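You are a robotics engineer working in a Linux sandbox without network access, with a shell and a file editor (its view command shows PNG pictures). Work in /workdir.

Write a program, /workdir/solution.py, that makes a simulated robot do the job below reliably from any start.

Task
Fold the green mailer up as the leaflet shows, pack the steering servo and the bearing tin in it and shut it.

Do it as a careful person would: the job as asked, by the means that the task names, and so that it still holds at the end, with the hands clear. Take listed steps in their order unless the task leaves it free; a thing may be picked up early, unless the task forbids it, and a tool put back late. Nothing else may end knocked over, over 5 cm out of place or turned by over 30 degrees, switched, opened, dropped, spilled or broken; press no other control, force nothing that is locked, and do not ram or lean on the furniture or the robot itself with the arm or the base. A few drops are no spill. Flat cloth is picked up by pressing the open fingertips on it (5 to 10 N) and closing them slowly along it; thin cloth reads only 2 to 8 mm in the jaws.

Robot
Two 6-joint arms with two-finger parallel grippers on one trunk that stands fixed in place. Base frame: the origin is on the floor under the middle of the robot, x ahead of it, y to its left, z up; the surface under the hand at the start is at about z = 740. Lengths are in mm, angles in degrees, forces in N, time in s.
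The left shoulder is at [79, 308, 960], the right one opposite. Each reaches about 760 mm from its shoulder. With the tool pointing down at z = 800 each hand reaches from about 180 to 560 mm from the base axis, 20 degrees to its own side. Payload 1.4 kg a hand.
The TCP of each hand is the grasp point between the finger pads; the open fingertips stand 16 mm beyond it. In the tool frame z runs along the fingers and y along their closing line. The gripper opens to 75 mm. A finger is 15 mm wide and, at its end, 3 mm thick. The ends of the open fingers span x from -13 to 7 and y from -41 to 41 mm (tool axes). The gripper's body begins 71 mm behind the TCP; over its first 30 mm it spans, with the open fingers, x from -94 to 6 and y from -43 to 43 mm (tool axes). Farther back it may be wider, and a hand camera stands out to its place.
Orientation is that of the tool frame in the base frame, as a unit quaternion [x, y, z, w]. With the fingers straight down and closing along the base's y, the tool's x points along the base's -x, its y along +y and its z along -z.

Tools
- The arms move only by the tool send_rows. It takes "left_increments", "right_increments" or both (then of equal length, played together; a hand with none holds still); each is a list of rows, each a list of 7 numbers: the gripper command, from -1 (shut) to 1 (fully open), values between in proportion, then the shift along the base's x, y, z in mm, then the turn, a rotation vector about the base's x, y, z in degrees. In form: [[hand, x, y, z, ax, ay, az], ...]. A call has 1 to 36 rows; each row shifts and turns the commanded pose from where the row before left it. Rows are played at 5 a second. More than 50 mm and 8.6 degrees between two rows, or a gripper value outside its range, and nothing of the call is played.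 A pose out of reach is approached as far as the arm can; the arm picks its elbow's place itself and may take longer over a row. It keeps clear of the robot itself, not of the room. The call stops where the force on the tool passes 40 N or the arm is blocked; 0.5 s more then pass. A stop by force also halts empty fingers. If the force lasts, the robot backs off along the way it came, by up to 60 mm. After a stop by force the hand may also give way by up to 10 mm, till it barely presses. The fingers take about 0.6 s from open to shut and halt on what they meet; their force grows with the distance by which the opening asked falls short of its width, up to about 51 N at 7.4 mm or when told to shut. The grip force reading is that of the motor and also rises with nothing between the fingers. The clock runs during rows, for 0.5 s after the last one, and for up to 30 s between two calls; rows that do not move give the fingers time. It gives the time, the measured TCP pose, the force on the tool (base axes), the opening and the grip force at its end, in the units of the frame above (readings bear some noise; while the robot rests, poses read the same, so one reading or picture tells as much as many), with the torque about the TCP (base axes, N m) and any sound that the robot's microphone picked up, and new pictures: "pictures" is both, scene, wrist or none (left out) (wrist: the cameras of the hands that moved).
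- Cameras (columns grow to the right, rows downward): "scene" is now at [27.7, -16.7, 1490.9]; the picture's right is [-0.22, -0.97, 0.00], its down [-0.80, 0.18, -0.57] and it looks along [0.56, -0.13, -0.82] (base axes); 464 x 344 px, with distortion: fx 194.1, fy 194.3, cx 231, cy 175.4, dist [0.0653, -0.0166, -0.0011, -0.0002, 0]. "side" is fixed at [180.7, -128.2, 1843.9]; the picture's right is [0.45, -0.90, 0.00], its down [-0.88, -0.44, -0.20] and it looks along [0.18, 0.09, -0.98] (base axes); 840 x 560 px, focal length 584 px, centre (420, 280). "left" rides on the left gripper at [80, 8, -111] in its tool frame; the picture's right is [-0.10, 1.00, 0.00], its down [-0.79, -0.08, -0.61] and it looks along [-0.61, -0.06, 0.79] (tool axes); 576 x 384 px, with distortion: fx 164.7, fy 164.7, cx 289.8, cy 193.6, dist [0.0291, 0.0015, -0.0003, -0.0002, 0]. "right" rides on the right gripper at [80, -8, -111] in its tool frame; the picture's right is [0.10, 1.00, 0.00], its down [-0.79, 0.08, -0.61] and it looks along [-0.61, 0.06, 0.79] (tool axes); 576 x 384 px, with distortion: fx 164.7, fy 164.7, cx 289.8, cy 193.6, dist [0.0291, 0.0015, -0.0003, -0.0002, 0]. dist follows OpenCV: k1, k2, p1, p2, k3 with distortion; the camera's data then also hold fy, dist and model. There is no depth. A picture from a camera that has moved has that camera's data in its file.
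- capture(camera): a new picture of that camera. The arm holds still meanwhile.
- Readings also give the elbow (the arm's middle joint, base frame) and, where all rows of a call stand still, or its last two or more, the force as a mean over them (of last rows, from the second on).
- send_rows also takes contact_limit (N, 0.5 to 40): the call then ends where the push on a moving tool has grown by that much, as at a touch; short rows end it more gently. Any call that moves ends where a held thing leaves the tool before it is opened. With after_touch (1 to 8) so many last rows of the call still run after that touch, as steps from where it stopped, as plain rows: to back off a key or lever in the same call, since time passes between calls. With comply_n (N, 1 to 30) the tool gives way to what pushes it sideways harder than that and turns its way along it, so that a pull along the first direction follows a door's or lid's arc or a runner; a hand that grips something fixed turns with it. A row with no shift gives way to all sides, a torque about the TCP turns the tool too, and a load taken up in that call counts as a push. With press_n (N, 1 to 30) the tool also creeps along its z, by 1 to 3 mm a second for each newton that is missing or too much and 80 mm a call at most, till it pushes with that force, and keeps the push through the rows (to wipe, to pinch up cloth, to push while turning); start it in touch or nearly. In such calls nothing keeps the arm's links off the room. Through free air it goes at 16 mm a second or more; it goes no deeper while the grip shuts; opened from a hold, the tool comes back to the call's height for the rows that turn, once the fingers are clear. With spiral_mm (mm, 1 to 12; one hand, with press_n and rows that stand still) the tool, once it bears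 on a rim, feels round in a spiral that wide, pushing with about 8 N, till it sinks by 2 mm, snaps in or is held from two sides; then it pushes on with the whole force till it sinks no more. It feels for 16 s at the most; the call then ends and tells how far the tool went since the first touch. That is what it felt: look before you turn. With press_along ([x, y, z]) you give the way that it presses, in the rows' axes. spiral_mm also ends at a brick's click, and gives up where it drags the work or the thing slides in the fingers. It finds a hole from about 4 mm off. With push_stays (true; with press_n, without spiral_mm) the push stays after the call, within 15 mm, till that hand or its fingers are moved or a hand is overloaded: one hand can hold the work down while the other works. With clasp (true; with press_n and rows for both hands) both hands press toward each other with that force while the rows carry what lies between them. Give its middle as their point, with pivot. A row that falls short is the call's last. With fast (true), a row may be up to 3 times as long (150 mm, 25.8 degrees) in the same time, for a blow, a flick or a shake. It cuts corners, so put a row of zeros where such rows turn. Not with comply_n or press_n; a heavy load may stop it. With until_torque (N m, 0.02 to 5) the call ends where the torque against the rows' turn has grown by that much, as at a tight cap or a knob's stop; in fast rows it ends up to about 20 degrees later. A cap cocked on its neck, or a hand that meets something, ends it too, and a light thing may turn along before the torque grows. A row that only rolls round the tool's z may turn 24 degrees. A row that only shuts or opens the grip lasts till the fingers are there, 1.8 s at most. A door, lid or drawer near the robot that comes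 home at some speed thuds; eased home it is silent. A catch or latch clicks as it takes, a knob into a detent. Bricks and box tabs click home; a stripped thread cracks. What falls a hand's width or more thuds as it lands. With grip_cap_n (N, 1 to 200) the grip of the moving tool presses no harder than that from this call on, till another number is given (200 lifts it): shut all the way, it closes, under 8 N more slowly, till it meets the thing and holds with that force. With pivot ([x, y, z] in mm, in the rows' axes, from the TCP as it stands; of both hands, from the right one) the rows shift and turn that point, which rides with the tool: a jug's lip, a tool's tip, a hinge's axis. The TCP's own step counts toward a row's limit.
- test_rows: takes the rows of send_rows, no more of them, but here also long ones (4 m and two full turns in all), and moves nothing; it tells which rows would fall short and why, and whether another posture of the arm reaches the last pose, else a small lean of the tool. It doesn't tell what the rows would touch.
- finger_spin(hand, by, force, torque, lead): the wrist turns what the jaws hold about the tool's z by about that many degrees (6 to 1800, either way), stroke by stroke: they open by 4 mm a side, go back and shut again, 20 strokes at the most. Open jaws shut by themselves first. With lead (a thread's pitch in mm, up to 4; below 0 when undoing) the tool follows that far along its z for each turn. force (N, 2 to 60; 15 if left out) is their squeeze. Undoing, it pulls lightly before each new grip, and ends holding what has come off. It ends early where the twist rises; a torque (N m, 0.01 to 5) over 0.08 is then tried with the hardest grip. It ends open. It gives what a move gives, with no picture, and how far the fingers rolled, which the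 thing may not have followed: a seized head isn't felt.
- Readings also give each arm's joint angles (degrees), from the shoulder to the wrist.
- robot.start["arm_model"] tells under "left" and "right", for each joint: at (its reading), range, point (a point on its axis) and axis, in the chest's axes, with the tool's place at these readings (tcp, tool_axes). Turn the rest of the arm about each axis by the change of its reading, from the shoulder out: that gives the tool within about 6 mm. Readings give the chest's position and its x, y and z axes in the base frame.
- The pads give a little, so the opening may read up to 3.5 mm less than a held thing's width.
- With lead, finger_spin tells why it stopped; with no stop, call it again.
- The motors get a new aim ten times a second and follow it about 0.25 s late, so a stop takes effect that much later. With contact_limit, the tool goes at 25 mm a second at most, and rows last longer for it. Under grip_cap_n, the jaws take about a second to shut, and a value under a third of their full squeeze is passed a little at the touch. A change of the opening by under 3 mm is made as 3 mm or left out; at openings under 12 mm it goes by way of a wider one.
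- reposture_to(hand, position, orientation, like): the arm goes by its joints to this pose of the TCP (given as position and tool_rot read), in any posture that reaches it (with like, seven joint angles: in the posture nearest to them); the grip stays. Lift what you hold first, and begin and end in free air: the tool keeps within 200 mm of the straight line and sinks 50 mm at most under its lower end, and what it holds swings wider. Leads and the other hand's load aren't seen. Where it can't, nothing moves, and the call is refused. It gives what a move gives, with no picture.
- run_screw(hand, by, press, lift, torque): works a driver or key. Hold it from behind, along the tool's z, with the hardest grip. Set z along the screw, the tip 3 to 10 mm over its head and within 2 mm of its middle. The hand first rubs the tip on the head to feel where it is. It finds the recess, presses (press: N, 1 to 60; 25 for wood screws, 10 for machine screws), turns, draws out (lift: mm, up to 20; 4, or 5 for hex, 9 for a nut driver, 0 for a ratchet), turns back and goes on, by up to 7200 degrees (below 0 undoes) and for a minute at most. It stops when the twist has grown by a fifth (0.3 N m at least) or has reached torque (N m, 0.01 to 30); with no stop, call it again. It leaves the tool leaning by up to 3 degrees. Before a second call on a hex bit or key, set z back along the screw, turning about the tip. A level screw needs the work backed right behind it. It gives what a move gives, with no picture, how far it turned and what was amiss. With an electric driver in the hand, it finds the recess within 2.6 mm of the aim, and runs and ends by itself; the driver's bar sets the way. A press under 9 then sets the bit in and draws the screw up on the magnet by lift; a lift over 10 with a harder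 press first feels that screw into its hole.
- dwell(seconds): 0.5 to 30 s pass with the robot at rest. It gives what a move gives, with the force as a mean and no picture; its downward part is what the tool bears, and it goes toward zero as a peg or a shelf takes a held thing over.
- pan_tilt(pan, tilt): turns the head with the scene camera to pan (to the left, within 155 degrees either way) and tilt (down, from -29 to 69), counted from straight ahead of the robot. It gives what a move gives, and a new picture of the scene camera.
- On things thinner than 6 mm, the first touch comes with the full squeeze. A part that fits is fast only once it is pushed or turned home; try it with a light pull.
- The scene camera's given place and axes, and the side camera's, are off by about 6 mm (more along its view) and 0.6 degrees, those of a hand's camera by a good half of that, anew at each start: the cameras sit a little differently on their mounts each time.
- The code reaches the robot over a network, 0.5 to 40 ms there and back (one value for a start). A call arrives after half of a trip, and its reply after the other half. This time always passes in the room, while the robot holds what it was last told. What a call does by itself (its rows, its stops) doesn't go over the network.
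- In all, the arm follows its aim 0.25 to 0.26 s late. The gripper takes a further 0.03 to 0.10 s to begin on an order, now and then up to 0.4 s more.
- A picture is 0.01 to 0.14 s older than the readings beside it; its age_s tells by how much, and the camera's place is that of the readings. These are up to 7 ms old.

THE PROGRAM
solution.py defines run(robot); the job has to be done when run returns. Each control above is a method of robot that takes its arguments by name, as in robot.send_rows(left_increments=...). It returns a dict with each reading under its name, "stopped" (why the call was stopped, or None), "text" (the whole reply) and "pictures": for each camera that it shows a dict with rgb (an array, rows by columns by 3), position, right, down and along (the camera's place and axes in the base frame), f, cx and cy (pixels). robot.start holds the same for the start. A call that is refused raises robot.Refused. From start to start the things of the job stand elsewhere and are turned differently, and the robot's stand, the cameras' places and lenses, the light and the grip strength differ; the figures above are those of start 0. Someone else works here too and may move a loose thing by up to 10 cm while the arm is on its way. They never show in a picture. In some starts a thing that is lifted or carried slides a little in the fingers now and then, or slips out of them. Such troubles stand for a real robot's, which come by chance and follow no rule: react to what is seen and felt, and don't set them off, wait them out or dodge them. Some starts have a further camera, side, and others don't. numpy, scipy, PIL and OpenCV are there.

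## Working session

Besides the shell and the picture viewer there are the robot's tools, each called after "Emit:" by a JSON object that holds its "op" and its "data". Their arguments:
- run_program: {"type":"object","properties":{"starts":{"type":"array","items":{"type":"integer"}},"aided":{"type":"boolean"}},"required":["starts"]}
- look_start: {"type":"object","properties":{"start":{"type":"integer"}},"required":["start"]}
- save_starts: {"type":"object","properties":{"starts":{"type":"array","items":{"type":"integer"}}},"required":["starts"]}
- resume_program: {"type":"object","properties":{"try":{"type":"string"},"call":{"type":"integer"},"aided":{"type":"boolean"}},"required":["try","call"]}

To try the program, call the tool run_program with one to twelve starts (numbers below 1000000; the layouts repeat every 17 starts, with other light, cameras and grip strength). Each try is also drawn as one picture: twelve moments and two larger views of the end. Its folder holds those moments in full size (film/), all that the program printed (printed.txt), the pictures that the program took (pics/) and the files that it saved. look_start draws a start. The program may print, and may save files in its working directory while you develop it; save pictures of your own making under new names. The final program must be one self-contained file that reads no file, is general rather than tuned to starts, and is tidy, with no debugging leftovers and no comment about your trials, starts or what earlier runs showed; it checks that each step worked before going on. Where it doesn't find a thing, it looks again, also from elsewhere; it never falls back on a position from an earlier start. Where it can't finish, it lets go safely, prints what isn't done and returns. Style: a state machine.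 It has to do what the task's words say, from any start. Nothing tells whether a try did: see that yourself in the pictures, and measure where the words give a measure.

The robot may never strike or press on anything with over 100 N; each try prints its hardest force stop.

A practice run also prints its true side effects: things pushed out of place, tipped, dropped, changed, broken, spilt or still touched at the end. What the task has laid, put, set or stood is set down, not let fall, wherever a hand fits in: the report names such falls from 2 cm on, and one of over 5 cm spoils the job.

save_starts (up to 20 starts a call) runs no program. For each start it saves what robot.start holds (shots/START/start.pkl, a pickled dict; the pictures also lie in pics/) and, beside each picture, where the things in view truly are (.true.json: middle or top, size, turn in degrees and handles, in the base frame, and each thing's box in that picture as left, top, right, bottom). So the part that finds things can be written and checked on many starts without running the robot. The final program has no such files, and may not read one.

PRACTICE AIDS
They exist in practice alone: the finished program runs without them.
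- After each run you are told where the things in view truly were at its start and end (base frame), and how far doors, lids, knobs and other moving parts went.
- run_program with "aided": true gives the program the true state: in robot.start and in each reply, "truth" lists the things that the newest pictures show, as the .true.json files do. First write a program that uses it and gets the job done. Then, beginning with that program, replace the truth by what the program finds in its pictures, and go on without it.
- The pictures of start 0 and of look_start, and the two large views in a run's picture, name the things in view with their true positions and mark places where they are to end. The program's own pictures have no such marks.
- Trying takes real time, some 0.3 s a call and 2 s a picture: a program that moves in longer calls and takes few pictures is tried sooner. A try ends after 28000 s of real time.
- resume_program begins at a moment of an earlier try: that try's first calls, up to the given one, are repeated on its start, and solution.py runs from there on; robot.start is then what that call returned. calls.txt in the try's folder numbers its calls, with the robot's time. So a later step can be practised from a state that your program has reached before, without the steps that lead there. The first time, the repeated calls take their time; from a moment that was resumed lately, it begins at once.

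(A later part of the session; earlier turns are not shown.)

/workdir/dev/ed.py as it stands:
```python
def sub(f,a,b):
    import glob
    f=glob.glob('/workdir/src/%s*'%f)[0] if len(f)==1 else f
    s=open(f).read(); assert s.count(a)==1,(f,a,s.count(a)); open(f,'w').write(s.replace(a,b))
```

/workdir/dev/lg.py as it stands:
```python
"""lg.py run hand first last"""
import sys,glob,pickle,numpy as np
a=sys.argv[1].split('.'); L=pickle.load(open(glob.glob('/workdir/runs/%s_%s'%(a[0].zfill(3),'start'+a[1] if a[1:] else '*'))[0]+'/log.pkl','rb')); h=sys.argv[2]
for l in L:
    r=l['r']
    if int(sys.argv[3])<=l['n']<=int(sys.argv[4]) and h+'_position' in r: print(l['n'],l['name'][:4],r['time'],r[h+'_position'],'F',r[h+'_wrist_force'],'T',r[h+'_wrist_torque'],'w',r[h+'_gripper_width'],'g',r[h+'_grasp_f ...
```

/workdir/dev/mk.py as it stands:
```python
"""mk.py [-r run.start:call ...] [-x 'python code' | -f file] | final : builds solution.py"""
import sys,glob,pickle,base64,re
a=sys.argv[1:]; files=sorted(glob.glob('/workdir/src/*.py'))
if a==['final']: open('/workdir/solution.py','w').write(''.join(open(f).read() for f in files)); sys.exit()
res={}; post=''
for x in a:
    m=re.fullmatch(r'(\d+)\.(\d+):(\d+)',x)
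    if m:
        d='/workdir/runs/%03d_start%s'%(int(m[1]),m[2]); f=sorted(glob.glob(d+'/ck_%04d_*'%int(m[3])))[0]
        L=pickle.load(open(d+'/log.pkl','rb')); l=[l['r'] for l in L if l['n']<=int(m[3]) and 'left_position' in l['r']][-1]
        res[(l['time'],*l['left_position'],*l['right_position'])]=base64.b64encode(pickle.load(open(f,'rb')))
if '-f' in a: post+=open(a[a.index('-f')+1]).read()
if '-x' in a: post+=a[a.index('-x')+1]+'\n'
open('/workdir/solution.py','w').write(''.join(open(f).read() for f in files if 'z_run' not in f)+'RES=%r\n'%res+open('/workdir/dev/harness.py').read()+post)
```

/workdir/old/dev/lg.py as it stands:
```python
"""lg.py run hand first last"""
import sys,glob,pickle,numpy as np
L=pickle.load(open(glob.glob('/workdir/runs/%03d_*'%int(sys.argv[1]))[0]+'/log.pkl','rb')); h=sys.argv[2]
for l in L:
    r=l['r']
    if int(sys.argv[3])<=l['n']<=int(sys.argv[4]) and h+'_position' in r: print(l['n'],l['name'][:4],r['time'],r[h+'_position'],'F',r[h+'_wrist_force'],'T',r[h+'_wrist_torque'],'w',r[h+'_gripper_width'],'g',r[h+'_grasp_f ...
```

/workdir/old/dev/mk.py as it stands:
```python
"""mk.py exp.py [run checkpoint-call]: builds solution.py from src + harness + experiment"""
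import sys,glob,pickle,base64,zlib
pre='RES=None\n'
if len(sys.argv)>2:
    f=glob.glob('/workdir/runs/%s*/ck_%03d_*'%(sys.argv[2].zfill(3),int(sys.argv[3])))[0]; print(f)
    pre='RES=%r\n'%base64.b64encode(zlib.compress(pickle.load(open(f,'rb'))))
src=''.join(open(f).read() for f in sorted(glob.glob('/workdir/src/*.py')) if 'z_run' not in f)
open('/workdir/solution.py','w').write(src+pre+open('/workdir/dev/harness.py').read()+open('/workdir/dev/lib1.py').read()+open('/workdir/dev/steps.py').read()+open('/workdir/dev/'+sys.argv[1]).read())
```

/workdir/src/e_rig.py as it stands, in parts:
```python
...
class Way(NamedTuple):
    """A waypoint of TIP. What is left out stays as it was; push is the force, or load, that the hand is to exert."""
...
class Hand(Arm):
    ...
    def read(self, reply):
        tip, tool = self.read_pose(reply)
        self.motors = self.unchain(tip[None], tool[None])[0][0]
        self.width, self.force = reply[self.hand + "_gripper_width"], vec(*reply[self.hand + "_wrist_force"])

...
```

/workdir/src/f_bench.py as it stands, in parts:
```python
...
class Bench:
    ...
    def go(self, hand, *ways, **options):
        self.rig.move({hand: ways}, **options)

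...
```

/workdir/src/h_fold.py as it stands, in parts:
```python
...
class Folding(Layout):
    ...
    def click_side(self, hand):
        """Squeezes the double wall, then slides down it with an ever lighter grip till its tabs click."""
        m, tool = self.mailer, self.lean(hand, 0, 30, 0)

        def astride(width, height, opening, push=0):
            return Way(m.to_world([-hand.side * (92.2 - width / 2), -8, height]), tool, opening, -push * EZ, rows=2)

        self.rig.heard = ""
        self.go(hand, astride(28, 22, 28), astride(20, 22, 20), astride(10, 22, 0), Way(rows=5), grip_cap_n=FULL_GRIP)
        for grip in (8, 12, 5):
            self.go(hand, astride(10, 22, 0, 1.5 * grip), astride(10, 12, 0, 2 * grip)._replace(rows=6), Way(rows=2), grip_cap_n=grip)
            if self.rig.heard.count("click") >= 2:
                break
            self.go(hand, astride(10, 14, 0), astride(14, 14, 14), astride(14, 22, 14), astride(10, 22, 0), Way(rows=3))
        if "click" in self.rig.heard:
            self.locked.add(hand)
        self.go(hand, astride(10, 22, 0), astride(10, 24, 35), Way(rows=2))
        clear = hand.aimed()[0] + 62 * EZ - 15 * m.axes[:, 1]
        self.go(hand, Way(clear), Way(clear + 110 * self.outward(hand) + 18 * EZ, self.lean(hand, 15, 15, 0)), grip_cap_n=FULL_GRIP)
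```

```bash
cd /workdir && cat runs/066_start16/log.txt runs/067_start14/log.txt | cut -c1-220; python3 dev/lg.py 65.16 right 365 372;  python3 dev/lg.py 65.7 right 284 288; python3 dev/lg.py 66.16 right 365 385; python3 dev/lg.py 67.14 right 329 350
```

```text
336 make_side right
     (403,-2) -89 e(1,2) -0.1  front=84(+0) oR=20(+1)
      370 click_side:8  R(88,-4,27) e(1,4,5) r(1,-0,0) F(-1,2,2) w8 back=84 oR=90 tR=69 iR=111 feR=90 beR=90 (406,2) -88 t0
    371 heard click, click
      372 click_side:10  R(87,-8,6) e(-0,0,-6) r(1,0,1) F(-1,1,14) w9 back=88 tR=85 iR=96 (406,1) -88 t0
      374 click_side:16  R(87,-8,24) e(-0,-0,0) r(0,1,0) F(0,-1,-2) w35 front=88 (405,0) -89 t3
      376 click_side:18  R(200,-17,105) e(3,6,1) r(1,-0,-1) F(-0,-5,-0) w35 (405,0) -89 t3
     (397,-4) -88 e(0,0) 0.2 
381 END make_side
301 make_side right
     (407,5) -89 e(2,-0) -0.1  front=84(+1) oR=20(+0)
      331 click_side:8  R(87,-7,24) e(0,1,2) r(0,0,-0) F(-3,4,-1) w9 back=83 oR=90 tR=68 iR=112 feR=90 beR=90 (406,2) -88 t0
      333 click_side:10  R(87,-6,22) e(0,2,10) r(1,0,1) F(1,-5,29) w9 (407,2) -88 t0
      335 click_side:13  R(87,-6,22) e(0,2,0) r(-0,0,0) F(-3,2,-0) w9 tR=70 iR=110 (406,2) -88 t0
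    336 heard click, click
      337 click_side:10  R(89,-7,14) e(1,1,2) r(1,-0,1) F(2,-4,30) w10 back=87 tR=81 iR=100 (406,2) -88 t0
      339 click_side:16  R(90,-10,23) e(3,-2,-1) r(-1,-0,0) F(0,-1,-3) w35 front=87 tR=79 (406,2) -88 t2
      341 click_side:18  R(201,-20,104) e(4,3,-0) r(1,-1,-1) F(-0,-4,-0) w35 (406,2) -88 t2
     (403,5) -88 e(0,-2) -0.3 
346 END make_side
365 send 754.0 [388.5, -63.2, 786.9] F [-1.6, -1.0, 4.8] T [0.02, 0.09, 0.05] w 35.0 g 0.3 {} 
366 send 757.1 [391.3, -75.4, 785.6] F [1.0, 1.5, 3.9] T [-0.25, 0.23, -0.09] w 8.5 g 39.9 {} 
367 send 758.6 [389.5, -74.9, 782.8] F [-0.7, -1.3, 18.0] T [-0.25, 0.32, -0.02] w 8.5 g 39.4 {} 
368 send 760.1 [390.0, -75.1, 783.2] F [-1.9, -0.1, 17.1] T [-0.32, 0.35, -0.09] w 8.5 g 39.6 {} 
369 send 761.7 [390.1, -74.9, 783.4] F [-3.4, -1.8, 16.4] T [-0.23, 0.21, 0.03] w 8.5 g 40.0 {} 
370 send 763.2 [390.2, -74.3, 783.5] F [-3.6, -2.2, 15.6] T [-0.2, 0.2, 0.03] w 8.5 g 39.2 {} 
371 send 764.7 [390.6, -75.0, 783.9] F [-3.5, -1.6, 14.3] T [-0.21, 0.16, 0.0] w 8.5 g 39.9 {} 
372 send 766.5 [390.5, -71.8, 786.7] F [-0.6, -0.7, -1.8] T [0.0, -0.07, 0.01] w 35.1 g 0.1 {} 
284 send 643.1 [386.5, -79.6, 781.8] F [-2.8, -1.4, 4.1] T [0.06, 0.07, 0.04] w 35.0 g 1.0 {} 
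285 send 646.2 [388.8, -90.1, 779.6] F [1.7, 1.4, 4.6] T [-0.16, 0.08, -0.08] w 8.4 g 52.4 {} 
286 send 647.8 [387.3, -91.1, 776.5] F [-0.2, 1.5, 13.0] T [-0.12, -0.02, -0.02] w 9.2 g 10.9 {'heard': 'click, click'} 
287 send 649.5 [382.1, -93.9, 776.6] F [-1.1, -0.3, -2.4] T [0.0, -0.02, -0.01] w 34.9 g 0.1 {} 
288 send 651.5 [381.9, -208.5, 858.6] F [-3.3, -1.2, 1.1] T [0.05, -0.01, -0.03] w 34.9 g 0.1 {} 
365 send 747.5 [391.7, -125.8, 846.6] F [2.7, -0.8, -1.1] T [0.01, 0.02, 0.03] w 64.4 g 0.1 {} 
366 send 751.5 [390.7, -76.9, 815.3] F [-3.0, -1.7, 3.0] T [0.1, 0.07, 0.05] w 71.4 g 0.8 {} 
367 send 754.2 [388.0, -71.1, 800.5] F [-3.1, -2.5, 2.9] T [0.09, -0.04, 0.02] w 62.4 g 0.3 {} 
368 send 757.3 [389.9, -69.4, 784.7] F [-0.8, -0.7, 2.8] T [0.0, 0.07, 0.03] w 35.3 g 0.1 {} 
369 send 760.0 [393.1, -78.7, 785.0] F [2.0, 1.1, 2.1] T [-0.05, 0.19, -0.03] w 8.4 g 59.1 {} 
371 send 762.6 [384.5, -80.4, 759.2] F [0.9, 0.8, 14.2] T [-0.04, -0.05, -0.01] w 9.4 g 4.6 {'heard': 'click, click'} 
373 send 764.7 [388.9, -77.6, 782.3] F [-0.8, -0.5, -2.2] T [0.05, -0.08, -0.05] w 35.1 g 0.1 {} 
375 send 766.8 [388.5, -200.1, 863.8] F [-4.8, 0.0, -0.4] T [0.0, -0.06, -0.06] w 35.1 g 0.0 {} 
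377 send 768.9 [384.0, -198.5, 864.1] F [-4.4, -0.5, -0.1] T [-0.04, -0.08, -0.02] w 35.1 g 0.1 {} 
378 send 774.4 [480.4, -240.1, 887.6] F [-5.7, 1.7, -0.2] T [-0.1, -0.06, -0.06] w 35.1 g 0.1 {} 
329 send 685.4 [393.2, -79.2, 776.2] F [-2.3, -2.8, 3.2] T [0.08, 0.06, 0.02] w 33.0 g 0.4 {} 
330 send 688.1 [395.3, -89.6, 775.4] F [3.5, 2.8, -1.4] T [-0.18, 0.07, -0.1] w 8.8 g 27.0 {} 
332 send 690.6 [391.1, -92.0, 768.9] F [-5.0, -1.4, 28.8] T [0.0, -0.1, -0.13] w 8.8 g 26.5 {} 
334 send 693.4 [395.5, -89.7, 773.8] F [2.1, 2.6, -0.4] T [-0.05, -0.04, -0.12] w 8.8 g 17.8 {} 
336 send 695.9 [388.8, -94.1, 759.9] F [-4.3, -2.1, 29.6] T [0.04, -0.37, -0.05] w 9.5 g 21.2 {'heard': 'click, click'} 
338 send 698.1 [392.2, -92.2, 774.9] F [-1.0, -0.5, -2.9] T [0.03, -0.06, 0.03] w 35.2 g 0.1 {} 
340 send 700.1 [385.3, -205.1, 855.6] F [-4.0, 0.2, -0.3] T [-0.01, -0.1, -0.07] w 35.2 g 0.1 {} 
342 send 702.5 [380.6, -203.6, 855.2] F [-5.2, -0.1, -0.6] T [-0.06, 0.01, -0.02] w 35.2 g 0.0 {} 
343 send 708.0 [482.0, -246.1, 882.3] F [-5.1, 0.8, -0.6] T [-0.09, 0.01, -0.05] w 35.2 g 0.0 {} 
```

```bash
cd /workdir && export OMP_NUM_THREADS=1 && python3 - <<'E'
exec(open('/workdir/dev/ed.py').read())
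sub('h','''        for grip in (8, 12, 5):
            self.go(hand, astride(10, 22, 0, 1.5 * grip), astride(10, 12, 0, 2 * grip)._replace(rows=6), Way(rows=2), grip_cap_n=grip)
            if self.rig.heard.count("click") >= 2:
                break
            self.go(hand, astride(10, 14, 0), astride(14, 14, 14), astride(14, 22, 14), astride(10, 22, 0), Way(rows=3))
''','''        for grip in (8, 9, 12, 6, 15):
            self.go(hand, astride(10, 22, 0, 10), astride(10, 12, 0, min(2 * grip, 20))._replace(rows=6), Way(rows=2), grip_cap_n=grip)
            if self.rig.heard.count("click") >= 2:
                break
            self.go(hand, astride(10, 16, 0), Way(opening=15, rows=1), Way(rows=4), astride(12, 24, 15))
            self.go(hand, astride(10, 22, 0), Way(rows=6))
''')
E
python3 dev/mk.py
```

```text
(no output)
```

Emit:
{"op": "run_program", "data": {"starts": [8,9,11,12,13,4,1,2], "aided": true}}

```text
start 8: the program ran to its end; ended at 1903 s after 981 calls; force stops 0; side effects: none; picture: runs/070_start8/film.png
truly, at the start (base frame, mm): green mailer middle [407.0, -181.0, 741.0], turned -108.0 degrees; steering servo middle [484.0, 186.0, 750.0], turned -83.0 degrees; green mailer inside top [410.0, -183.0, 743.0], turned -108.0 degrees; bearing tin middle [458.0, -413.0, 748.0], turned -96.0 degrees; green mailer right front ear middle [295.0, -263.0, 741.0], turned to -0.0 degrees (shut 90.0, open 0.0); green mailer right outer wall middle [370.0, -296.0, 741.0], turned to -0.0 degrees (shut 90.0, open 0.0); green mailer right wall top middle [360.0, -328.0, 741.0], turned to 0.0 degrees (shut 90.0, open 0.0); green mailer front wall middle [327.0, -156.0, 741.0], turned to 0.0 degrees (shut 90.0, open 0.0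); green mailer right inner wall middle [351.0, -358.0, 741.0], turned to 0.0 degrees (shut 90.0, open 0.0); green mailer right back ear middle [451.0, -312.0, 741.0], turned to 0.0 degrees (shut 90.0, open 0.0); green mailer back wall middle [486.0, -206.0, 741.0], turned to -0.0 degrees (shut 90.0, open 0.0); green mailer left front ear middle [362.0, -51.0, 741.0], turned to -0.0 degrees (shut 90.0, open 0.0); green mailer left outer wall middle [443.0, -66.0, 741.0], turned to -0.0 degrees (shut 90.0, open 0.0); green mailer right lid wing middle [534.0, -328.0, 741.0], turned to 0.0 degrees (shut 90.0, open 0.0); green mailer lid middle [564.0, -231.0, 741.0], turned to -0.0 degrees (shut 90.0, open 0.0); green mailer left back ear middle [518.0, -100.0, 741.0], turned to 0.0 degrees (shut 90.0, open 0.0)
truly, at the end (base frame, mm): green mailer middle [403.0, -4.0, 741.0], turned -89.0 degrees; steering servo middle [429.0, 33.0, 753.0], turned 15.0 degrees; green mailer inside top [407.0, -4.0, 743.0], turned -89.0 degrees; bearing tin middle [433.0, -58.0, 751.0], turned -88.0 degrees; green mailer left lid wing middle [428.0, 84.0, 849.0], turned to 69.0 degrees (shut 90.0, open 0.0); green mailer right wall top middle [405.0, -92.0, 801.0], turned to 81.5 degrees (shut 90.0, open 0.0); green mailer right lid wing middle [428.0, -84.0, 849.0], turned to 88.7 degrees (shut 90.0, open 0.0); green mailer left wall top middle [402.0, 84.0, 800.0], turned to 94.8 degrees (shut 90.0, open 0.0); green mailer right front ear middle [374.0, -92.0, 770.0], turned to 89.5 degrees (shut 90.0, open 0.0); green mailer left front ear middle [372.0, 83.0, 770.0], turned to 89.5 degrees (shut 90.0, open 0.0); green mailer right outer wall middle [405.0, -95.0, 771.0], turned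 to 89.6 degrees (shut 90.0, open 0.0); green mailer left outer wall middle [402.0, 87.0, 771.0], turned to 89.6 degrees (shut 90.0, open 0.0); green mailer right inner wall middle [404.0, -88.0, 773.0], turned to 97.8 degrees (shut 90.0, open 0.0); green mailer left inner wall middle [402.0, 80.0, 771.0], turned to 84.5 degrees (shut 90.0, open 0.0); green mailer left back ear middle [432.0, 84.0, 770.0], turned to 89.5 degrees (shut 90.0, open 0.0); green mailer right back ear middle [435.0, -91.0, 770.0], turned to 89.5 degrees (shut 90.0, open 0.0)
truly, parts that move: green mailer right front ear turns from 90 (shut) to 0 (open) degrees: -0 at the start, -17.2 to 147.3 on the way, 89.5 at the end; green mailer right outer wall turns from 90 (shut) to 0 (open) degrees: -0 at the start, -0 to 90.4 on the way, 89.6 at the end; green mailer right wall top turns from 90 (shut) to 0 (open) degrees: 0 at the start, -0.2 to 90.9 on the way, 81.5 at the end; green mailer front wall turns from 90 (shut) to 0 (open) degrees: 0 at the start, 0 to 142.5 on the way, 89.6 at the end; green mailer right inner wall turns from 90 (shut) to 0 (open) degrees: 0 at the start, 0 to 111.6 on the way, 97.8 at the end; green mailer right back ear turns from 90 (shut) to 0 (open) degrees: 0 at the start, -12.5 to 139.6 on the way, 89.5 at the end; green mailer back wall turns from 90 (shut) to 0 (open) degrees: -0 at the start, -0 to 91.3 on the way, 90.1 at the end; green mailer left front ear turns from 90 (shut) to 0 (open) degrees: -0 at the start, -17.2 to 144.5 on the way, 89.5 at the end
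981 END ('give_up', 'seek')

start 9: the program ran to its end; ended at 1178 s after 539 calls; force stops 1, the hardest at 40 N; side effects: none; picture: runs/070_start9/film.png
truly, at the start (base frame, mm): green mailer middle [479.0, 57.0, 741.0], turned -84.0 degrees; steering servo middle [495.0, 320.0, 750.0], turned -89.0 degrees; green mailer inside top [483.0, 58.0, 743.0], turned -84.0 degrees; bearing tin middle [527.0, -296.0, 748.0], turned -124.0 degrees; green mailer right front ear middle [410.0, -62.0, 741.0], turned to -0.0 degrees (shut 90.0, open 0.0); green mailer front wall middle [397.0, 48.0, 741.0], turned to 0.0 degrees (shut 90.0, open 0.0); green mailer right outer wall middle [493.0, -63.0, 741.0], turned to -0.0 degrees (shut 90.0, open 0.0); green mailer right wall top middle [497.0, -95.0, 741.0], turned to 0.0 degrees (shut 90.0, open 0.0); green mailer right inner wall middle [500.0, -127.0, 741.0], turned to 0.0 degrees (shut 90.0, open 0.0); green mailer left front ear middle [385.0, 158.0, 741.0], turned to -0.0 degrees (shut 90.0, open 0.0); green mailer right back ear middle [573.0, -44.0, 741.0], turned to 0.0 degrees (shut 90.0, open 0.0); green mailer back wall middle [563.0, 67.0, 741.0], turned to -0.0 degrees (shut 90.0, open 0.0); green mailer left outer wall middle [466.0, 177.0, 741.0], turned to -0.0 degrees (shut 90.0, open 0.0); green mailer left wall top middle [462.0, 210.0, 741.0], turned to 0.0 degrees (shut 90.0, open 0.0); green mailer right lid wing middle [656.0, -25.0, 741.0], turned to 0.0 degrees (shut 90.0, open 0.0); green mailer left inner wall middle [459.0, 242.0, 741.0], turned to 0.0 degrees (shut 90.0, open 0.0)
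truly, at the end (base frame, mm): green mailer middle [399.0, 7.0, 741.0], turned -93.0 degrees; steering servo middle [406.0, 41.0, 753.0], turned 1.0 degrees; green mailer inside top [403.0, 7.0, 743.0], turned -93.0 degrees; bearing tin middle [392.0, -20.0, 751.0], turned -166.0 degrees; green mailer right wall top middle [394.0, -80.0, 801.0], turned to 82.6 degrees (shut 90.0, open 0.0); green mailer left wall top middle [405.0, 95.0, 801.0], turned to 84.5 degrees (shut 90.0, open 0.0); green mailer left front ear middle [374.0, 97.0, 770.0], turned to 89.5 degrees (shut 90.0, open 0.0); green mailer right front ear middle [363.0, -78.0, 770.0], turned to 89.5 degrees (shut 90.0, open 0.0); green mailer right outer wall middle [394.0, -83.0, 771.0], turned to 89.6 degrees (shut 90.0, open 0.0); green mailer left outer wall middle [405.0, 98.0, 771.0], turned to 89.5 degrees (shut 90.0, open 0.0); green mailer right inner wall middle [394.0, -76.0, 772.0], turned to 96.6 degrees (shut 90.0, open 0.0); green mailer left inner wall middle [404.0, 91.0, 772.0], turned to 94.7 degrees (shut 90.0, open 0.0); green mailer right lid wing middle [395.0, -72.0, 777.0], turned to 89.0 degrees (shut 90.0, open 0.0); green mailer left lid wing middle [405.0, 87.0, 777.0], turned to 89.0 degrees (shut 90.0, open 0.0); green mailer right back ear middle [424.0, -82.0, 769.0], turned to 89.5 degrees (shut 90.0, open 0.0); green mailer left back ear middle [434.0, 93.0, 769.0], turned to 89.5 degrees (shut 90.0, open 0.0)
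truly, parts that move: green mailer right front ear turns from 90 (shut) to 0 (open) degrees: -0 at the start, -16.1 to 143.9 on the way, 89.5 at the end; green mailer front wall turns from 90 (shut) to 0 (open) degrees: 0 at the start, 0 to 142.2 on the way, 89.2 at the end; green mailer right outer wall turns from 90 (shut) to 0 (open) degrees: -0 at the start, -0 to 90.4 on the way, 89.6 at the end; green mailer right wall top turns from 90 (shut) to 0 (open) degrees: 0 at the start, -0.1 to 89.3 on the way, 82.6 at the end; green mailer right inner wall turns from 90 (shut) to 0 (open) degrees: 0 at the start, -0.1 to 111.3 on the way, 96.6 at the end; green mailer left front ear turns from 90 (shut) to 0 (open) degrees: -0 at the start, -16.1 to 146.7 on the way, 89.5 at the end; green mailer right back ear turns from 90 (shut) to 0 (open) degrees: 0 at the start, -12.3 to 138.2 on the way, 89.5 at the end; green mailer back wall turns from 90 (shut) to 0 (open) degrees: -0 at the start, -0.2 to 91.3 on the way, 91.2 at the end
539 END done

start 11: the program ran to its end; ended at 446 s after 246 calls; force stops 0; side effects: none; picture: runs/070_start11/film.png
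truly, at the start (base frame, mm): green mailer middle [440.0, 125.0, 741.0], turned -70.0 degrees; steering servo middle [480.0, 342.0, 750.0], turned -82.0 degrees; green mailer inside top [443.0, 126.0, 743.0], turned -70.0 degrees; bearing tin middle [436.0, -275.0, 748.0], turned -84.0 degrees; green mailer left inner wall middle [377.0, 300.0, 741.0], turned to 0.0 degrees (shut 90.0, open 0.0); green mailer left wall top middle [388.0, 269.0, 741.0], turned to 0.0 degrees (shut 90.0, open 0.0); green mailer left front ear middle [325.0, 202.0, 741.0], turned to -0.0 degrees (shut 90.0, open 0.0); green mailer left outer wall middle [399.0, 238.0, 741.0], turned to -0.0 degrees (shut 90.0, open 0.0); green mailer left back ear middle [479.0, 257.0, 741.0], turned to 0.0 degrees (shut 90.0, open 0.0)
truly, at the end (base frame, mm): green mailer middle [367.0, 3.0, 742.0], turned -5.0 degrees; steering servo middle [403.0, 430.0, 750.0], turned 5.0 degrees; green mailer inside top [368.0, 7.0, 743.0], turned -5.0 degrees; bearing tin middle [400.0, -438.0, 748.0], turned -84.0 degrees; green mailer tuck flap middle [388.0, 246.0, 742.0], turned to 0.1 degrees (shut 90.0, open 0.0); green mailer left lid wing middle [281.0, 177.0, 742.0], turned to 0.1 degrees (shut 90.0, open 0.0); green mailer lid middle [382.0, 168.0, 742.0], turned to 0.1 degrees (shut 90.0, open 0.0); green mailer left back ear middle [264.0, 95.0, 742.0], turned to 0.2 degrees (shut 90.0, open 0.0); green mailer right lid wing middle [482.0, 160.0, 742.0], turned to 0.1 degrees (shut 90.0, open 0.0); green mailer back wall middle [375.0, 86.0, 742.0], turned to -0.0 degrees (shut 90.0, open 0.0); green mailer left front ear middle [252.0, -44.0, 769.0], turned to -0.6 degrees (shut 90.0,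 open 0.0)
truly, parts that move: green mailer left inner wall turns from 90 (shut) to 0 (open) degrees: 0 at the start, 0 to 0.1 on the way, 0.1 at the end; green mailer left wall top turns from 90 (shut) to 0 (open) degrees: 0 at the start, -0.1 to 0 on the way, -0.1 at the end; green mailer left front ear turns from 90 (shut) to 0 (open) degrees: -0 at the start, -14.1 to 0.1 on the way, -0.6 at the end; green mailer left outer wall turns from 90 (shut) to 0 (open) degrees: -0 at the start, -0 to 0.8 on the way, 0.1 at the end; green mailer left back ear turns from 90 (shut) to 0 (open) degrees: 0 at the start, 0 to 0.2 on the way, 0.2 at the end; green mailer left lid wing turns from 90 (shut) to 0 (open) degrees: 0 at the start, 0 to 0.1 on the way, 0.1 at the end; green mailer front wall turns from 90 (shut) to 0 (open) degrees: 0 at the start, 0 to 141.6 on the way, 84.4 at the end; green mailer back wall turns from 90 (shut) to 0 (open) degrees: -0 at the start, -0 to 0.2 on the way, -0 at the end
246 END ('give_up', 'crack_back')

start 12: the program ran to its end; ended at 748 s after 428 calls; force stops 0; side effects: none; picture: runs/070_start12/film.png
truly, at the start (base frame, mm): green mailer middle [471.0, 0.0, 741.0], turned -78.0 degrees; steering servo middle [559.0, 279.0, 750.0], turned -104.0 degrees; green mailer inside top [475.0, 1.0, 743.0], turned -78.0 degrees; bearing tin middle [525.0, -394.0, 748.0], turned -75.0 degrees; green mailer left inner wall middle [432.0, 181.0, 741.0], turned to 0.0 degrees (shut 90.0, open 0.0); green mailer left wall top middle [439.0, 150.0, 741.0], turned to 0.0 degrees (shut 90.0, open 0.0); green mailer right inner wall middle [510.0, -182.0, 741.0], turned to 0.0 degrees (shut 90.0, open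 0.0)
truly, at the end (base frame, mm): green mailer middle [353.0, 229.0, 769.0], turned -113.0 degrees; steering servo middle [440.0, 436.0, 750.0], turned -179.0 degrees; green mailer inside top [357.0, 227.0, 768.0], turned -113.0 degrees; bearing tin middle [403.0, -430.0, 748.0], turned -75.0 degrees; green mailer left front ear middle [358.0, 347.0, 823.0], turned to -2.1 degrees (shut 90.0, open 0.0); green mailer front wall middle [317.0, 244.0, 823.0], turned to 76.1 degrees (shut 90.0, open 0.0); green mailer left wall top middle [412.0, 370.0, 769.0], turned to -0.3 degrees (shut 90.0, open 0.0); green mailer left inner wall middle [424.0, 400.0, 769.0], turned to -0.4 degrees (shut 90.0, open 0.0); green mailer left outer wall middle [399.0, 340.0, 769.0], turned to 0.4 degrees (shut 90.0, open 0.0); green mailer right front ear middle [273.0, 141.0, 823.0], turned to -2.1 degrees (shut 90.0, open 0.0); green mailer left back ear middle [465.0, 302.0, 742.0], turned to 0.1 degrees (shut 90.0, open 0.0); green mailer back wall middle [423.0, 199.0, 742.0], turned to 29.4 degrees (shut 90.0, open 0.0); green mailer right outer wall middle [306.0, 117.0, 769.0], turned to 0.2 degrees (shut 90.0, open 0.0); green mailer right wall top middle [294.0, 87.0, 769.0], turned to -0.0 degrees (shut 90.0, open 0.0); green mailer left lid wing middle [538.0, 261.0, 742.0], turned to 0.1 degrees (shut 90.0, open 0.0); green mailer right inner wall middle [281.0, 57.0, 769.0], turned to -0.0 degrees (shut 90.0, open 0.0)
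truly, parts that move: green mailer left inner wall turns from 90 (shut) to 0 (open) degrees: 0 at the start, -2.6 to 0 on the way, -0.4 at the end; green mailer left wall top turns from 90 (shut) to 0 (open) degrees: 0 at the start, -4.3 to 0 on the way, -0.3 at the end; green mailer right inner wall turns from 90 (shut) to 0 (open) degrees: 0 at the start, 0 to 0 on the way, -0 at the end; green mailer right front ear turns from 90 (shut) to 0 (open) degrees: -0 at the start, -15.3 to 0.1 on the way, -2.1 at the end; green mailer left front ear turns from 90 (shut) to 0 (open) degrees: -0 at the start, -15.3 to -0 on the way, -2.1 at the end; green mailer right wall top turns from 90 (shut) to 0 (open) degrees: 0 at the start, 0 to 0 on the way, -0 at the end; green mailer left outer wall turns from 90 (shut) to 0 (open) degrees: -0 at the start, -3 to 0.9 on the way, 0.4 at the end; green mailer front wall turns from 90 (shut) to 0 (open) degrees: 0 at the start, 0 to 142.1 on the way, 76.1 at the end
428 END ('give_up', 'recover')

start 13: the program ran to its end; ended at 1306 s after 624 calls; force stops 0; side effects: none; picture: runs/070_start13/film.png
truly, at the start (base frame, mm): green mailer middle [279.0, 63.0, 741.0], turned -78.0 degrees; steering servo middle [380.0, 336.0, 750.0], turned -76.0 degrees; green mailer inside top [283.0, 64.0, 743.0], turned -78.0 degrees; bearing tin middle [379.0, -312.0, 748.0], turned -120.0 degrees; green mailer right wall top middle [310.0, -87.0, 741.0], turned to 0.0 degrees (shut 90.0, open 0.0); green mailer right inner wall middle [317.0, -118.0, 741.0], turned to 0.0 degrees (shut 90.0, open 0.0); green mailer right outer wall middle [304.0, -55.0, 741.0], turned to -0.0 degrees (shut 90.0,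 open 0.0); green mailer right back ear middle [382.0, -29.0, 741.0], turned to 0.0 degrees (shut 90.0, open 0.0); green mailer right front ear middle [221.0, -62.0, 741.0], turned to -0.0 degrees (shut 90.0, open 0.0); green mailer left outer wall middle [254.0, 181.0, 741.0], turned to -0.0 degrees (shut 90.0, open 0.0); green mailer left back ear middle [336.0, 189.0, 741.0], turned to 0.0 degrees (shut 90.0, open 0.0); green mailer left wall top middle [247.0, 213.0, 741.0], turned to 0.0 degrees (shut 90.0, open 0.0); green mailer back wall middle [361.0, 81.0, 741.0], turned to -0.0 degrees (shut 90.0, open 0.0); green mailer left inner wall middle [241.0, 245.0, 741.0], turned to 0.0 degrees (shut 90.0, open 0.0); green mailer left front ear middle [176.0, 155.0, 741.0], turned to -0.0 degrees (shut 90.0, open 0.0); green mailer right lid wing middle [462.0, -2.0, 741.0], turned to 0.0 degrees (shut 90.0, open 0.0)
truly, at the end (base frame, mm): green mailer middle [559.0, -198.0, 741.0], turned -55.0 degrees; steering servo middle [529.0, -162.0, 753.0], turned 44.0 degrees; green mailer inside top [562.0, -196.0, 743.0], turned -55.0 degrees; bearing tin middle [562.0, -230.0, 751.0], turned -96.0 degrees; green mailer tuck flap middle [537.0, -213.0, 894.0], turned to 50.9 degrees (shut 90.0, open 0.0); green mailer front wall middle [515.0, -230.0, 771.0], turned to 89.5 degrees (shut 90.0, open 0.0); orange phase lead middle [603.0, -409.0, 750.0]; green mailer right front ear middle [585.0, -287.0, 770.0], turned to 89.5 degrees (shut 90.0, open 0.0); blue phase lead middle [604.0, 467.0, 750.0]; green mailer left front ear middle [483.0, -144.0, 770.0], turned to 89.5 degrees (shut 90.0, open 0.0); green mailer right lid wing middle [612.0, -260.0, 835.0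], turned to 86.3 degrees (shut 90.0, open 0.0); green mailer left lid wing middle [519.0, -128.0, 835.0], turned to 86.5 degrees (shut 90.0, open 0.0); green mailer right wall top middle [610.0, -270.0, 801.0], turned to 80.8 degrees (shut 90.0, open 0.0); yellow phase lead middle [603.0, 557.0, 750.0]; green mailer lid middle [580.0, -183.0, 845.0], turned to 30.6 degrees (shut 90.0, open 0.0); green mailer left wall top middle [508.0, -127.0, 800.0], turned to 93.4 degrees (shut 90.0, open 0.0)
truly, parts that move: green mailer right wall top turns from 90 (shut) to 0 (open) degrees: 0 at the start, -0.1 to 90.8 on the way, 80.8 at the end; green mailer right inner wall turns from 90 (shut) to 0 (open) degrees: 0 at the start, -0.1 to 111.2 on the way, 98.4 at the end; green mailer right outer wall turns from 90 (shut) to 0 (open) degrees: -0 at the start, -0 to 90.4 on the way, 89.6 at the end; green mailer right back ear turns from 90 (shut) to 0 (open) degrees: 0 at the start, -12 to 138.6 on the way, 89.5 at the end; green mailer right front ear turns from 90 (shut) to 0 (open) degrees: -0 at the start, -17.1 to 142.9 on the way, 89.5 at the end; green mailer left outer wall turns from 90 (shut) to 0 (open) degrees: -0 at the start, -0.1 to 90.4 on the way, 89.5 at the end; green mailer left back ear turns from 90 (shut) to 0 (open) degrees: 0 at the start, -2.1 to 141.2 on the way, 89.5 at the end; green mailer left wall top turns from 90 (shut) to 0 (open) degrees: 0 at the start, -2.5 to 99.4 on the way, 93.4 at the end
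624 END ('give_up', 'shift')

start 4: the program ran to its end; ended at 1340 s after 649 calls; force stops 0; side effects: none; picture: runs/070_start4/film.png
truly, at the start (base frame, mm): green mailer middle [408.0, -49.0, 741.0], turned -134.0 degrees; steering servo middle [515.0, 274.0, 750.0], turned -80.0 degrees; green mailer inside top [411.0, -52.0, 743.0], turned -134.0 degrees; bearing tin middle [532.0, -377.0, 748.0], turned -70.0 degrees; green mailer front wall middle [349.0, 9.0, 741.0], turned to 0.0 degrees (shut 90.0, open 0.0); green mailer left front ear middle [427.0, 88.0, 741.0], turned to -0.0 degrees (shut 90.0, open 0.0); green mailer right outer wall middle [325.0, -135.0, 741.0], turned to -0.0 degrees (shut 90.0, open 0.0); green mailer right wall top middle [302.0, -159.0, 741.0], turned to -0.0 degrees (shut 90.0, open 0.0); green mailer right inner wall middle [279.0, -182.0, 741.0], turned to 0.0 degrees (shut 90.0, open 0.0); green mailer right front ear middle [272.0, -72.0, 741.0], turned to -0.0 degrees (shut 90.0, open 0.0); green mailer right back ear middle [390.0, -186.0, 741.0], turned to 0.0 degrees (shut 90.0, open 0.0); green mailer left outer wall middle [492.0, 37.0, 741.0], turned to -0.0 degrees (shut 90.0, open 0.0); green mailer left wall top middle [515.0, 61.0, 741.0], turned to 0.0 degrees (shut 90.0, open 0.0); green mailer back wall middle [469.0, -107.0, 741.0], turned to -0.0 degrees (shut 90.0, open 0.0); green mailer left inner wall middle [538.0, 84.0, 741.0], turned to 0.0 degrees (shut 90.0, open 0.0); green mailer right lid wing middle [457.0, -237.0, 741.0], turned to 0.0 degrees (shut 90.0, open 0.0)
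truly, at the end (base frame, mm): green mailer middle [392.0, 3.0, 741.0], turned -90.0 degrees; steering servo middle [406.0, 16.0, 753.0], turned 22.0 degrees; green mailer inside top [396.0, 3.0, 743.0], turned -90.0 degrees; bearing tin middle [420.0, -45.0, 751.0], turned -92.0 degrees; green mailer left lid wing middle [420.0, 93.0, 851.0], turned to 61.0 degrees (shut 90.0, open 0.0); green mailer left wall top middle [391.0, 91.0, 800.0], turned to 92.0 degrees (shut 90.0, open 0.0); green mailer left front ear middle [361.0, 90.0, 770.0], turned to 89.5 degrees (shut 90.0, open 0.0); green mailer right wall top middle [392.0, -85.0, 801.0], turned to 79.3 degrees (shut 90.0, open 0.0); green mailer right lid wing middle [419.0, -77.0, 851.0], turned to 88.2 degrees (shut 90.0, open 0.0); green mailer right front ear middle [362.0, -85.0, 770.0], turned to 89.5 degrees (shut 90.0, open 0.0); green mailer left outer wall middle [391.0, 94.0, 771.0], turned to 89.5 degrees (shut 90.0, open 0.0); green mailer left inner wall middle [391.0, 87.0, 771.0], turned to 87.3 degrees (shut 90.0, open 0.0); green mailer right outer wall middle [392.0, -88.0, 771.0], turned to 89.6 degrees (shut 90.0, open 0.0); green mailer right inner wall middle [392.0, -81.0, 773.0], turned to 99.9 degrees (shut 90.0, open 0.0); green mailer left back ear middle [422.0, 91.0, 769.0], turned to 89.5 degrees (shut 90.0, open 0.0)
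truly, parts that move: green mailer front wall turns from 90 (shut) to 0 (open) degrees: 0 at the start, 0 to 143.8 on the way, 89.9 at the end; green mailer left front ear turns from 90 (shut) to 0 (open) degrees: -0 at the start, -20.9 to 143 on the way, 89.5 at the end; green mailer right outer wall turns from 90 (shut) to 0 (open) degrees: -0 at the start, -1.2 to 90.4 on the way, 89.6 at the end; green mailer right wall top turns from 90 (shut) to 0 (open) degrees: -0 at the start, -4.4 to 89.8 on the way, 79.3 at the end; green mailer right inner wall turns from 90 (shut) to 0 (open) degrees: 0 at the start, -0.6 to 111.5 on the way, 99.9 at the end; green mailer right front ear turns from 90 (shut) to 0 (open) degrees: -0 at the start, -20.9 to 141.8 on the way, 89.5 at the end; green mailer right back ear turns from 90 (shut) to 0 (open) degrees: 0 at the start, -12.3 to 137.2 on the way, 89.5 at the end; green mailer left outer wall turns from 90 (shut) to 0 (open) degrees: -0 at the start, -0 to 90.4 on the way, 89.5 at the end
649 END ('give_up', 'fold_wing')

start 1: the program ran to its end; ended at 723 s after 417 calls; force stops 1, the hardest at 40 N; side effects: none; picture: runs/070_start1/film.png
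truly, at the start (base frame, mm): green mailer middle [347.0, -81.0, 741.0], turned -75.0 degrees; steering servo middle [400.0, 230.0, 750.0], turned -81.0 degrees; green mailer inside top [351.0, -80.0, 743.0], turned -75.0 degrees; bearing tin middle [402.0, -412.0, 748.0], turned -112.0 degrees; green mailer left wall top middle [309.0, 68.0, 741.0], turned to 0.0 degrees (shut 90.0, open 0.0); green mailer left inner wall middle [301.0, 99.0, 741.0], turned to 0.0 degrees (shut 90.0, open 0.0); green mailer left outer wall middle [317.0, 36.0, 741.0], turned to -0.0 degrees (shut 90.0, open 0.0); green mailer left front ear middle [240.0, 6.0, 741.0], turned to -0.0 degrees (shut 90.0, open 0.0); green mailer left back ear middle [399.0, 47.0, 741.0], turned to 0.0 degrees (shut 90.0, open 0.0); green mailer front wall middle [267.0, -102.0, 741.0], turned to 0.0 degrees (shut 90.0, open 0.0); green mailer back wall middle [428.0, -60.0, 741.0], turned to -0.0 degrees (shut 90.0, open 0.0); green mailer left lid wing middle [482.0, 59.0, 741.0], turned to 0.0 degrees (shut 90.0, open 0.0); green mailer lid middle [507.0, -39.0, 741.0], turned to -0.0 degrees (shut 90.0, open 0.0); green mailer right front ear middle [296.0, -209.0, 741.0], turned to -0.0 degrees (shut 90.0, open 0.0); green mailer right outer wall middle [377.0, -197.0, 741.0], turned to -0.0 degrees (shut 90.0, open 0.0); green mailer right back ear middle [455.0, -168.0, 741.0], turned to 0.0 degrees (shut 90.0, open 0.0)
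truly, at the end (base frame, mm): green mailer middle [334.0, 96.0, 768.0], turned -137.0 degrees; steering servo middle [405.0, 435.0, 750.0], turned 1.0 degrees; green mailer inside top [337.0, 93.0, 768.0], turned -137.0 degrees; bearing tin middle [402.0, -412.0, 748.0], turned -112.0 degrees; green mailer left front ear middle [388.0, 201.0, 822.0], turned to -8.8 degrees (shut 90.0, open 0.0); green mailer front wall middle [310.0, 122.0, 822.0], turned to 84.5 degrees (shut 90.0, open 0.0); green mailer left inner wall middle [470.0, 223.0, 769.0], turned to -0.7 degrees (shut 90.0, open 0.0); green mailer left wall top middle [446.0, 201.0, 769.0], turned to -0.6 degrees (shut 90.0, open 0.0); green mailer left outer wall middle [422.0, 179.0, 769.0], turned to 0.7 degrees (shut 90.0, open 0.0); green mailer right front ear middle [227.0, 49.0, 822.0], turned to -8.8 degrees (shut 90.0, open 0.0); green mailer right lid wing middle [370.0, -89.0, 742.0], turned to 0.2 degrees (shut 90.0, open 0.0)
truly, parts that move: green mailer left wall top turns from 90 (shut) to 0 (open) degrees: 0 at the start, -3.1 to 0 on the way, -0.6 at the end; green mailer left inner wall turns from 90 (shut) to 0 (open) degrees: 0 at the start, -1.2 to 0.1 on the way, -0.7 at the end; green mailer left outer wall turns from 90 (shut) to 0 (open) degrees: -0 at the start, -0.1 to 1.2 on the way, 0.7 at the end; green mailer left front ear turns from 90 (shut) to 0 (open) degrees: -0 at the start, -21.5 to 0.1 on the way, -8.8 at the end; green mailer left back ear turns from 90 (shut) to 0 (open) degrees: 0 at the start, 0 to 0.1 on the way, 0.1 at the end; green mailer front wall turns from 90 (shut) to 0 (open) degrees: 0 at the start, 0 to 144.1 on the way, 84.5 at the end; green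 mailer back wall turns from 90 (shut) to 0 (open) degrees: -0 at the start, -0 to 62.7 on the way, 29.1 at the end; green mailer left lid wing turns from 90 (shut) to 0 (open) degrees: 0 at the start, 0 to 0.1 on the way, 0.1 at the end
417 END ('give_up', 'recover')

start 2: the program ran to its end; ended at 1394 s after 678 calls; force stops 0; side effects: none; picture: runs/070_start2/film.png
truly, at the start (base frame, mm): green mailer middle [443.0, 142.0, 741.0], turned -102.0 degrees; steering servo middle [431.0, 402.0, 750.0], turned -120.0 degrees; green mailer inside top [447.0, 141.0, 743.0], turned -102.0 degrees; bearing tin middle [463.0, -229.0, 748.0], turned -66.0 degrees; green mailer right front ear middle [340.0, 50.0, 741.0], turned to -0.0 degrees (shut 90.0, open 0.0); green mailer right inner wall middle [405.0, -40.0, 741.0], turned to 0.0 degrees (shut 90.0, open 0.0); green mailer right wall top middle [411.0, -8.0, 741.0], turned to 0.0 degrees (shut 90.0, open 0.0); green mailer left front ear middle [385.0, 268.0, 741.0], turned to -0.0 degrees (shut 90.0, open 0.0); green mailer right outer wall middle [418.0, 24.0, 741.0], turned to -0.0 degrees (shut 90.0, open 0.0); green mailer front wall middle [361.0, 159.0, 741.0], turned to 0.0 degrees (shut 90.0, open 0.0); green mailer left outer wall middle [467.0, 260.0, 741.0], turned to -0.0 degrees (shut 90.0, open 0.0); green mailer left wall top middle [474.0, 292.0, 741.0], turned to 0.0 degrees (shut 90.0, open 0.0); green mailer left inner wall middle [481.0, 324.0, 741.0], turned to 0.0 degrees (shut 90.0, open 0.0); green mailer right back ear middle [500.0, 16.0, 741.0], turned to 0.0 degrees (shut 90.0, open 0.0); green mailer left back ear middle [546.0, 234.0, 741.0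], turned to 0.0 degrees (shut 90.0, open 0.0); green mailer back wall middle [525.0, 125.0, 741.0], turned to -0.0 degrees (shut 90.0, open 0.0)
truly, at the end (base frame, mm): green mailer middle [395.0, -1.0, 741.0], turned -90.0 degrees; steering servo middle [416.0, 34.0, 753.0], turned -176.0 degrees; green mailer inside top [399.0, -1.0, 743.0], turned -90.0 degrees; bearing tin middle [423.0, -33.0, 751.0], turned -65.0 degrees; green mailer right wall top middle [395.0, -89.0, 801.0], turned to 79.5 degrees (shut 90.0, open 0.0); green mailer left lid wing middle [419.0, 78.0, 850.0], turned to 89.3 degrees (shut 90.0, open 0.0); green mailer left wall top middle [394.0, 86.0, 800.0], turned to 93.6 degrees (shut 90.0, open 0.0); green mailer right lid wing middle [420.0, -81.0, 850.0], turned to 89.2 degrees (shut 90.0, open 0.0); green mailer right front ear middle [365.0, -89.0, 770.0], turned to 89.5 degrees (shut 90.0, open 0.0); green mailer left front ear middle [364.0, 86.0, 770.0], turned to 89.5 degrees (shut 90.0, open 0.0); green mailer right outer wall middle [395.0, -92.0, 771.0], turned to 89.6 degrees (shut 90.0, open 0.0); green mailer left outer wall middle [394.0, 90.0, 771.0], turned to 89.5 degrees (shut 90.0, open 0.0); green mailer right inner wall middle [395.0, -85.0, 773.0], turned to 99.7 degrees (shut 90.0, open 0.0); green mailer left inner wall middle [394.0, 82.0, 771.0], turned to 85.7 degrees (shut 90.0, open 0.0); green mailer right back ear middle [425.0, -89.0, 770.0], turned to 89.5 degrees (shut 90.0, open 0.0); green mailer left back ear middle [425.0, 86.0, 770.0], turned to 89.5 degrees (shut 90.0, open 0.0)
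truly, parts that move: green mailer right front ear turns from 90 (shut) to 0 (open) degrees: -0 at the start, -21.7 to 141.3 on the way, 89.5 at the end; green mailer right inner wall turns from 90 (shut) to 0 (open) degrees: 0 at the start, -0.8 to 111 on the way, 99.7 at the end; green mailer right wall top turns from 90 (shut) to 0 (open) degrees: 0 at the start, -7.5 to 88.3 on the way, 79.5 at the end; green mailer left front ear turns from 90 (shut) to 0 (open) degrees: -0 at the start, -21.7 to 144.5 on the way, 89.5 at the end; green mailer right outer wall turns from 90 (shut) to 0 (open) degrees: -0 at the start, -0.3 to 90.4 on the way, 89.6 at the end; green mailer front wall turns from 90 (shut) to 0 (open) degrees: 0 at the start, 0 to 144.2 on the way, 89.9 at the end; green mailer left outer wall turns from 90 (shut) to 0 (open) degrees: -0 at the start, -0 to 90.4 on the way, 89.5 at the end; green mailer left wall top turns from 90 (shut) to 0 (open) degrees: 0 at the start, 0 to 99.4 on the way, 93.6 at the end
678 END ('give_up', 'pack')
```

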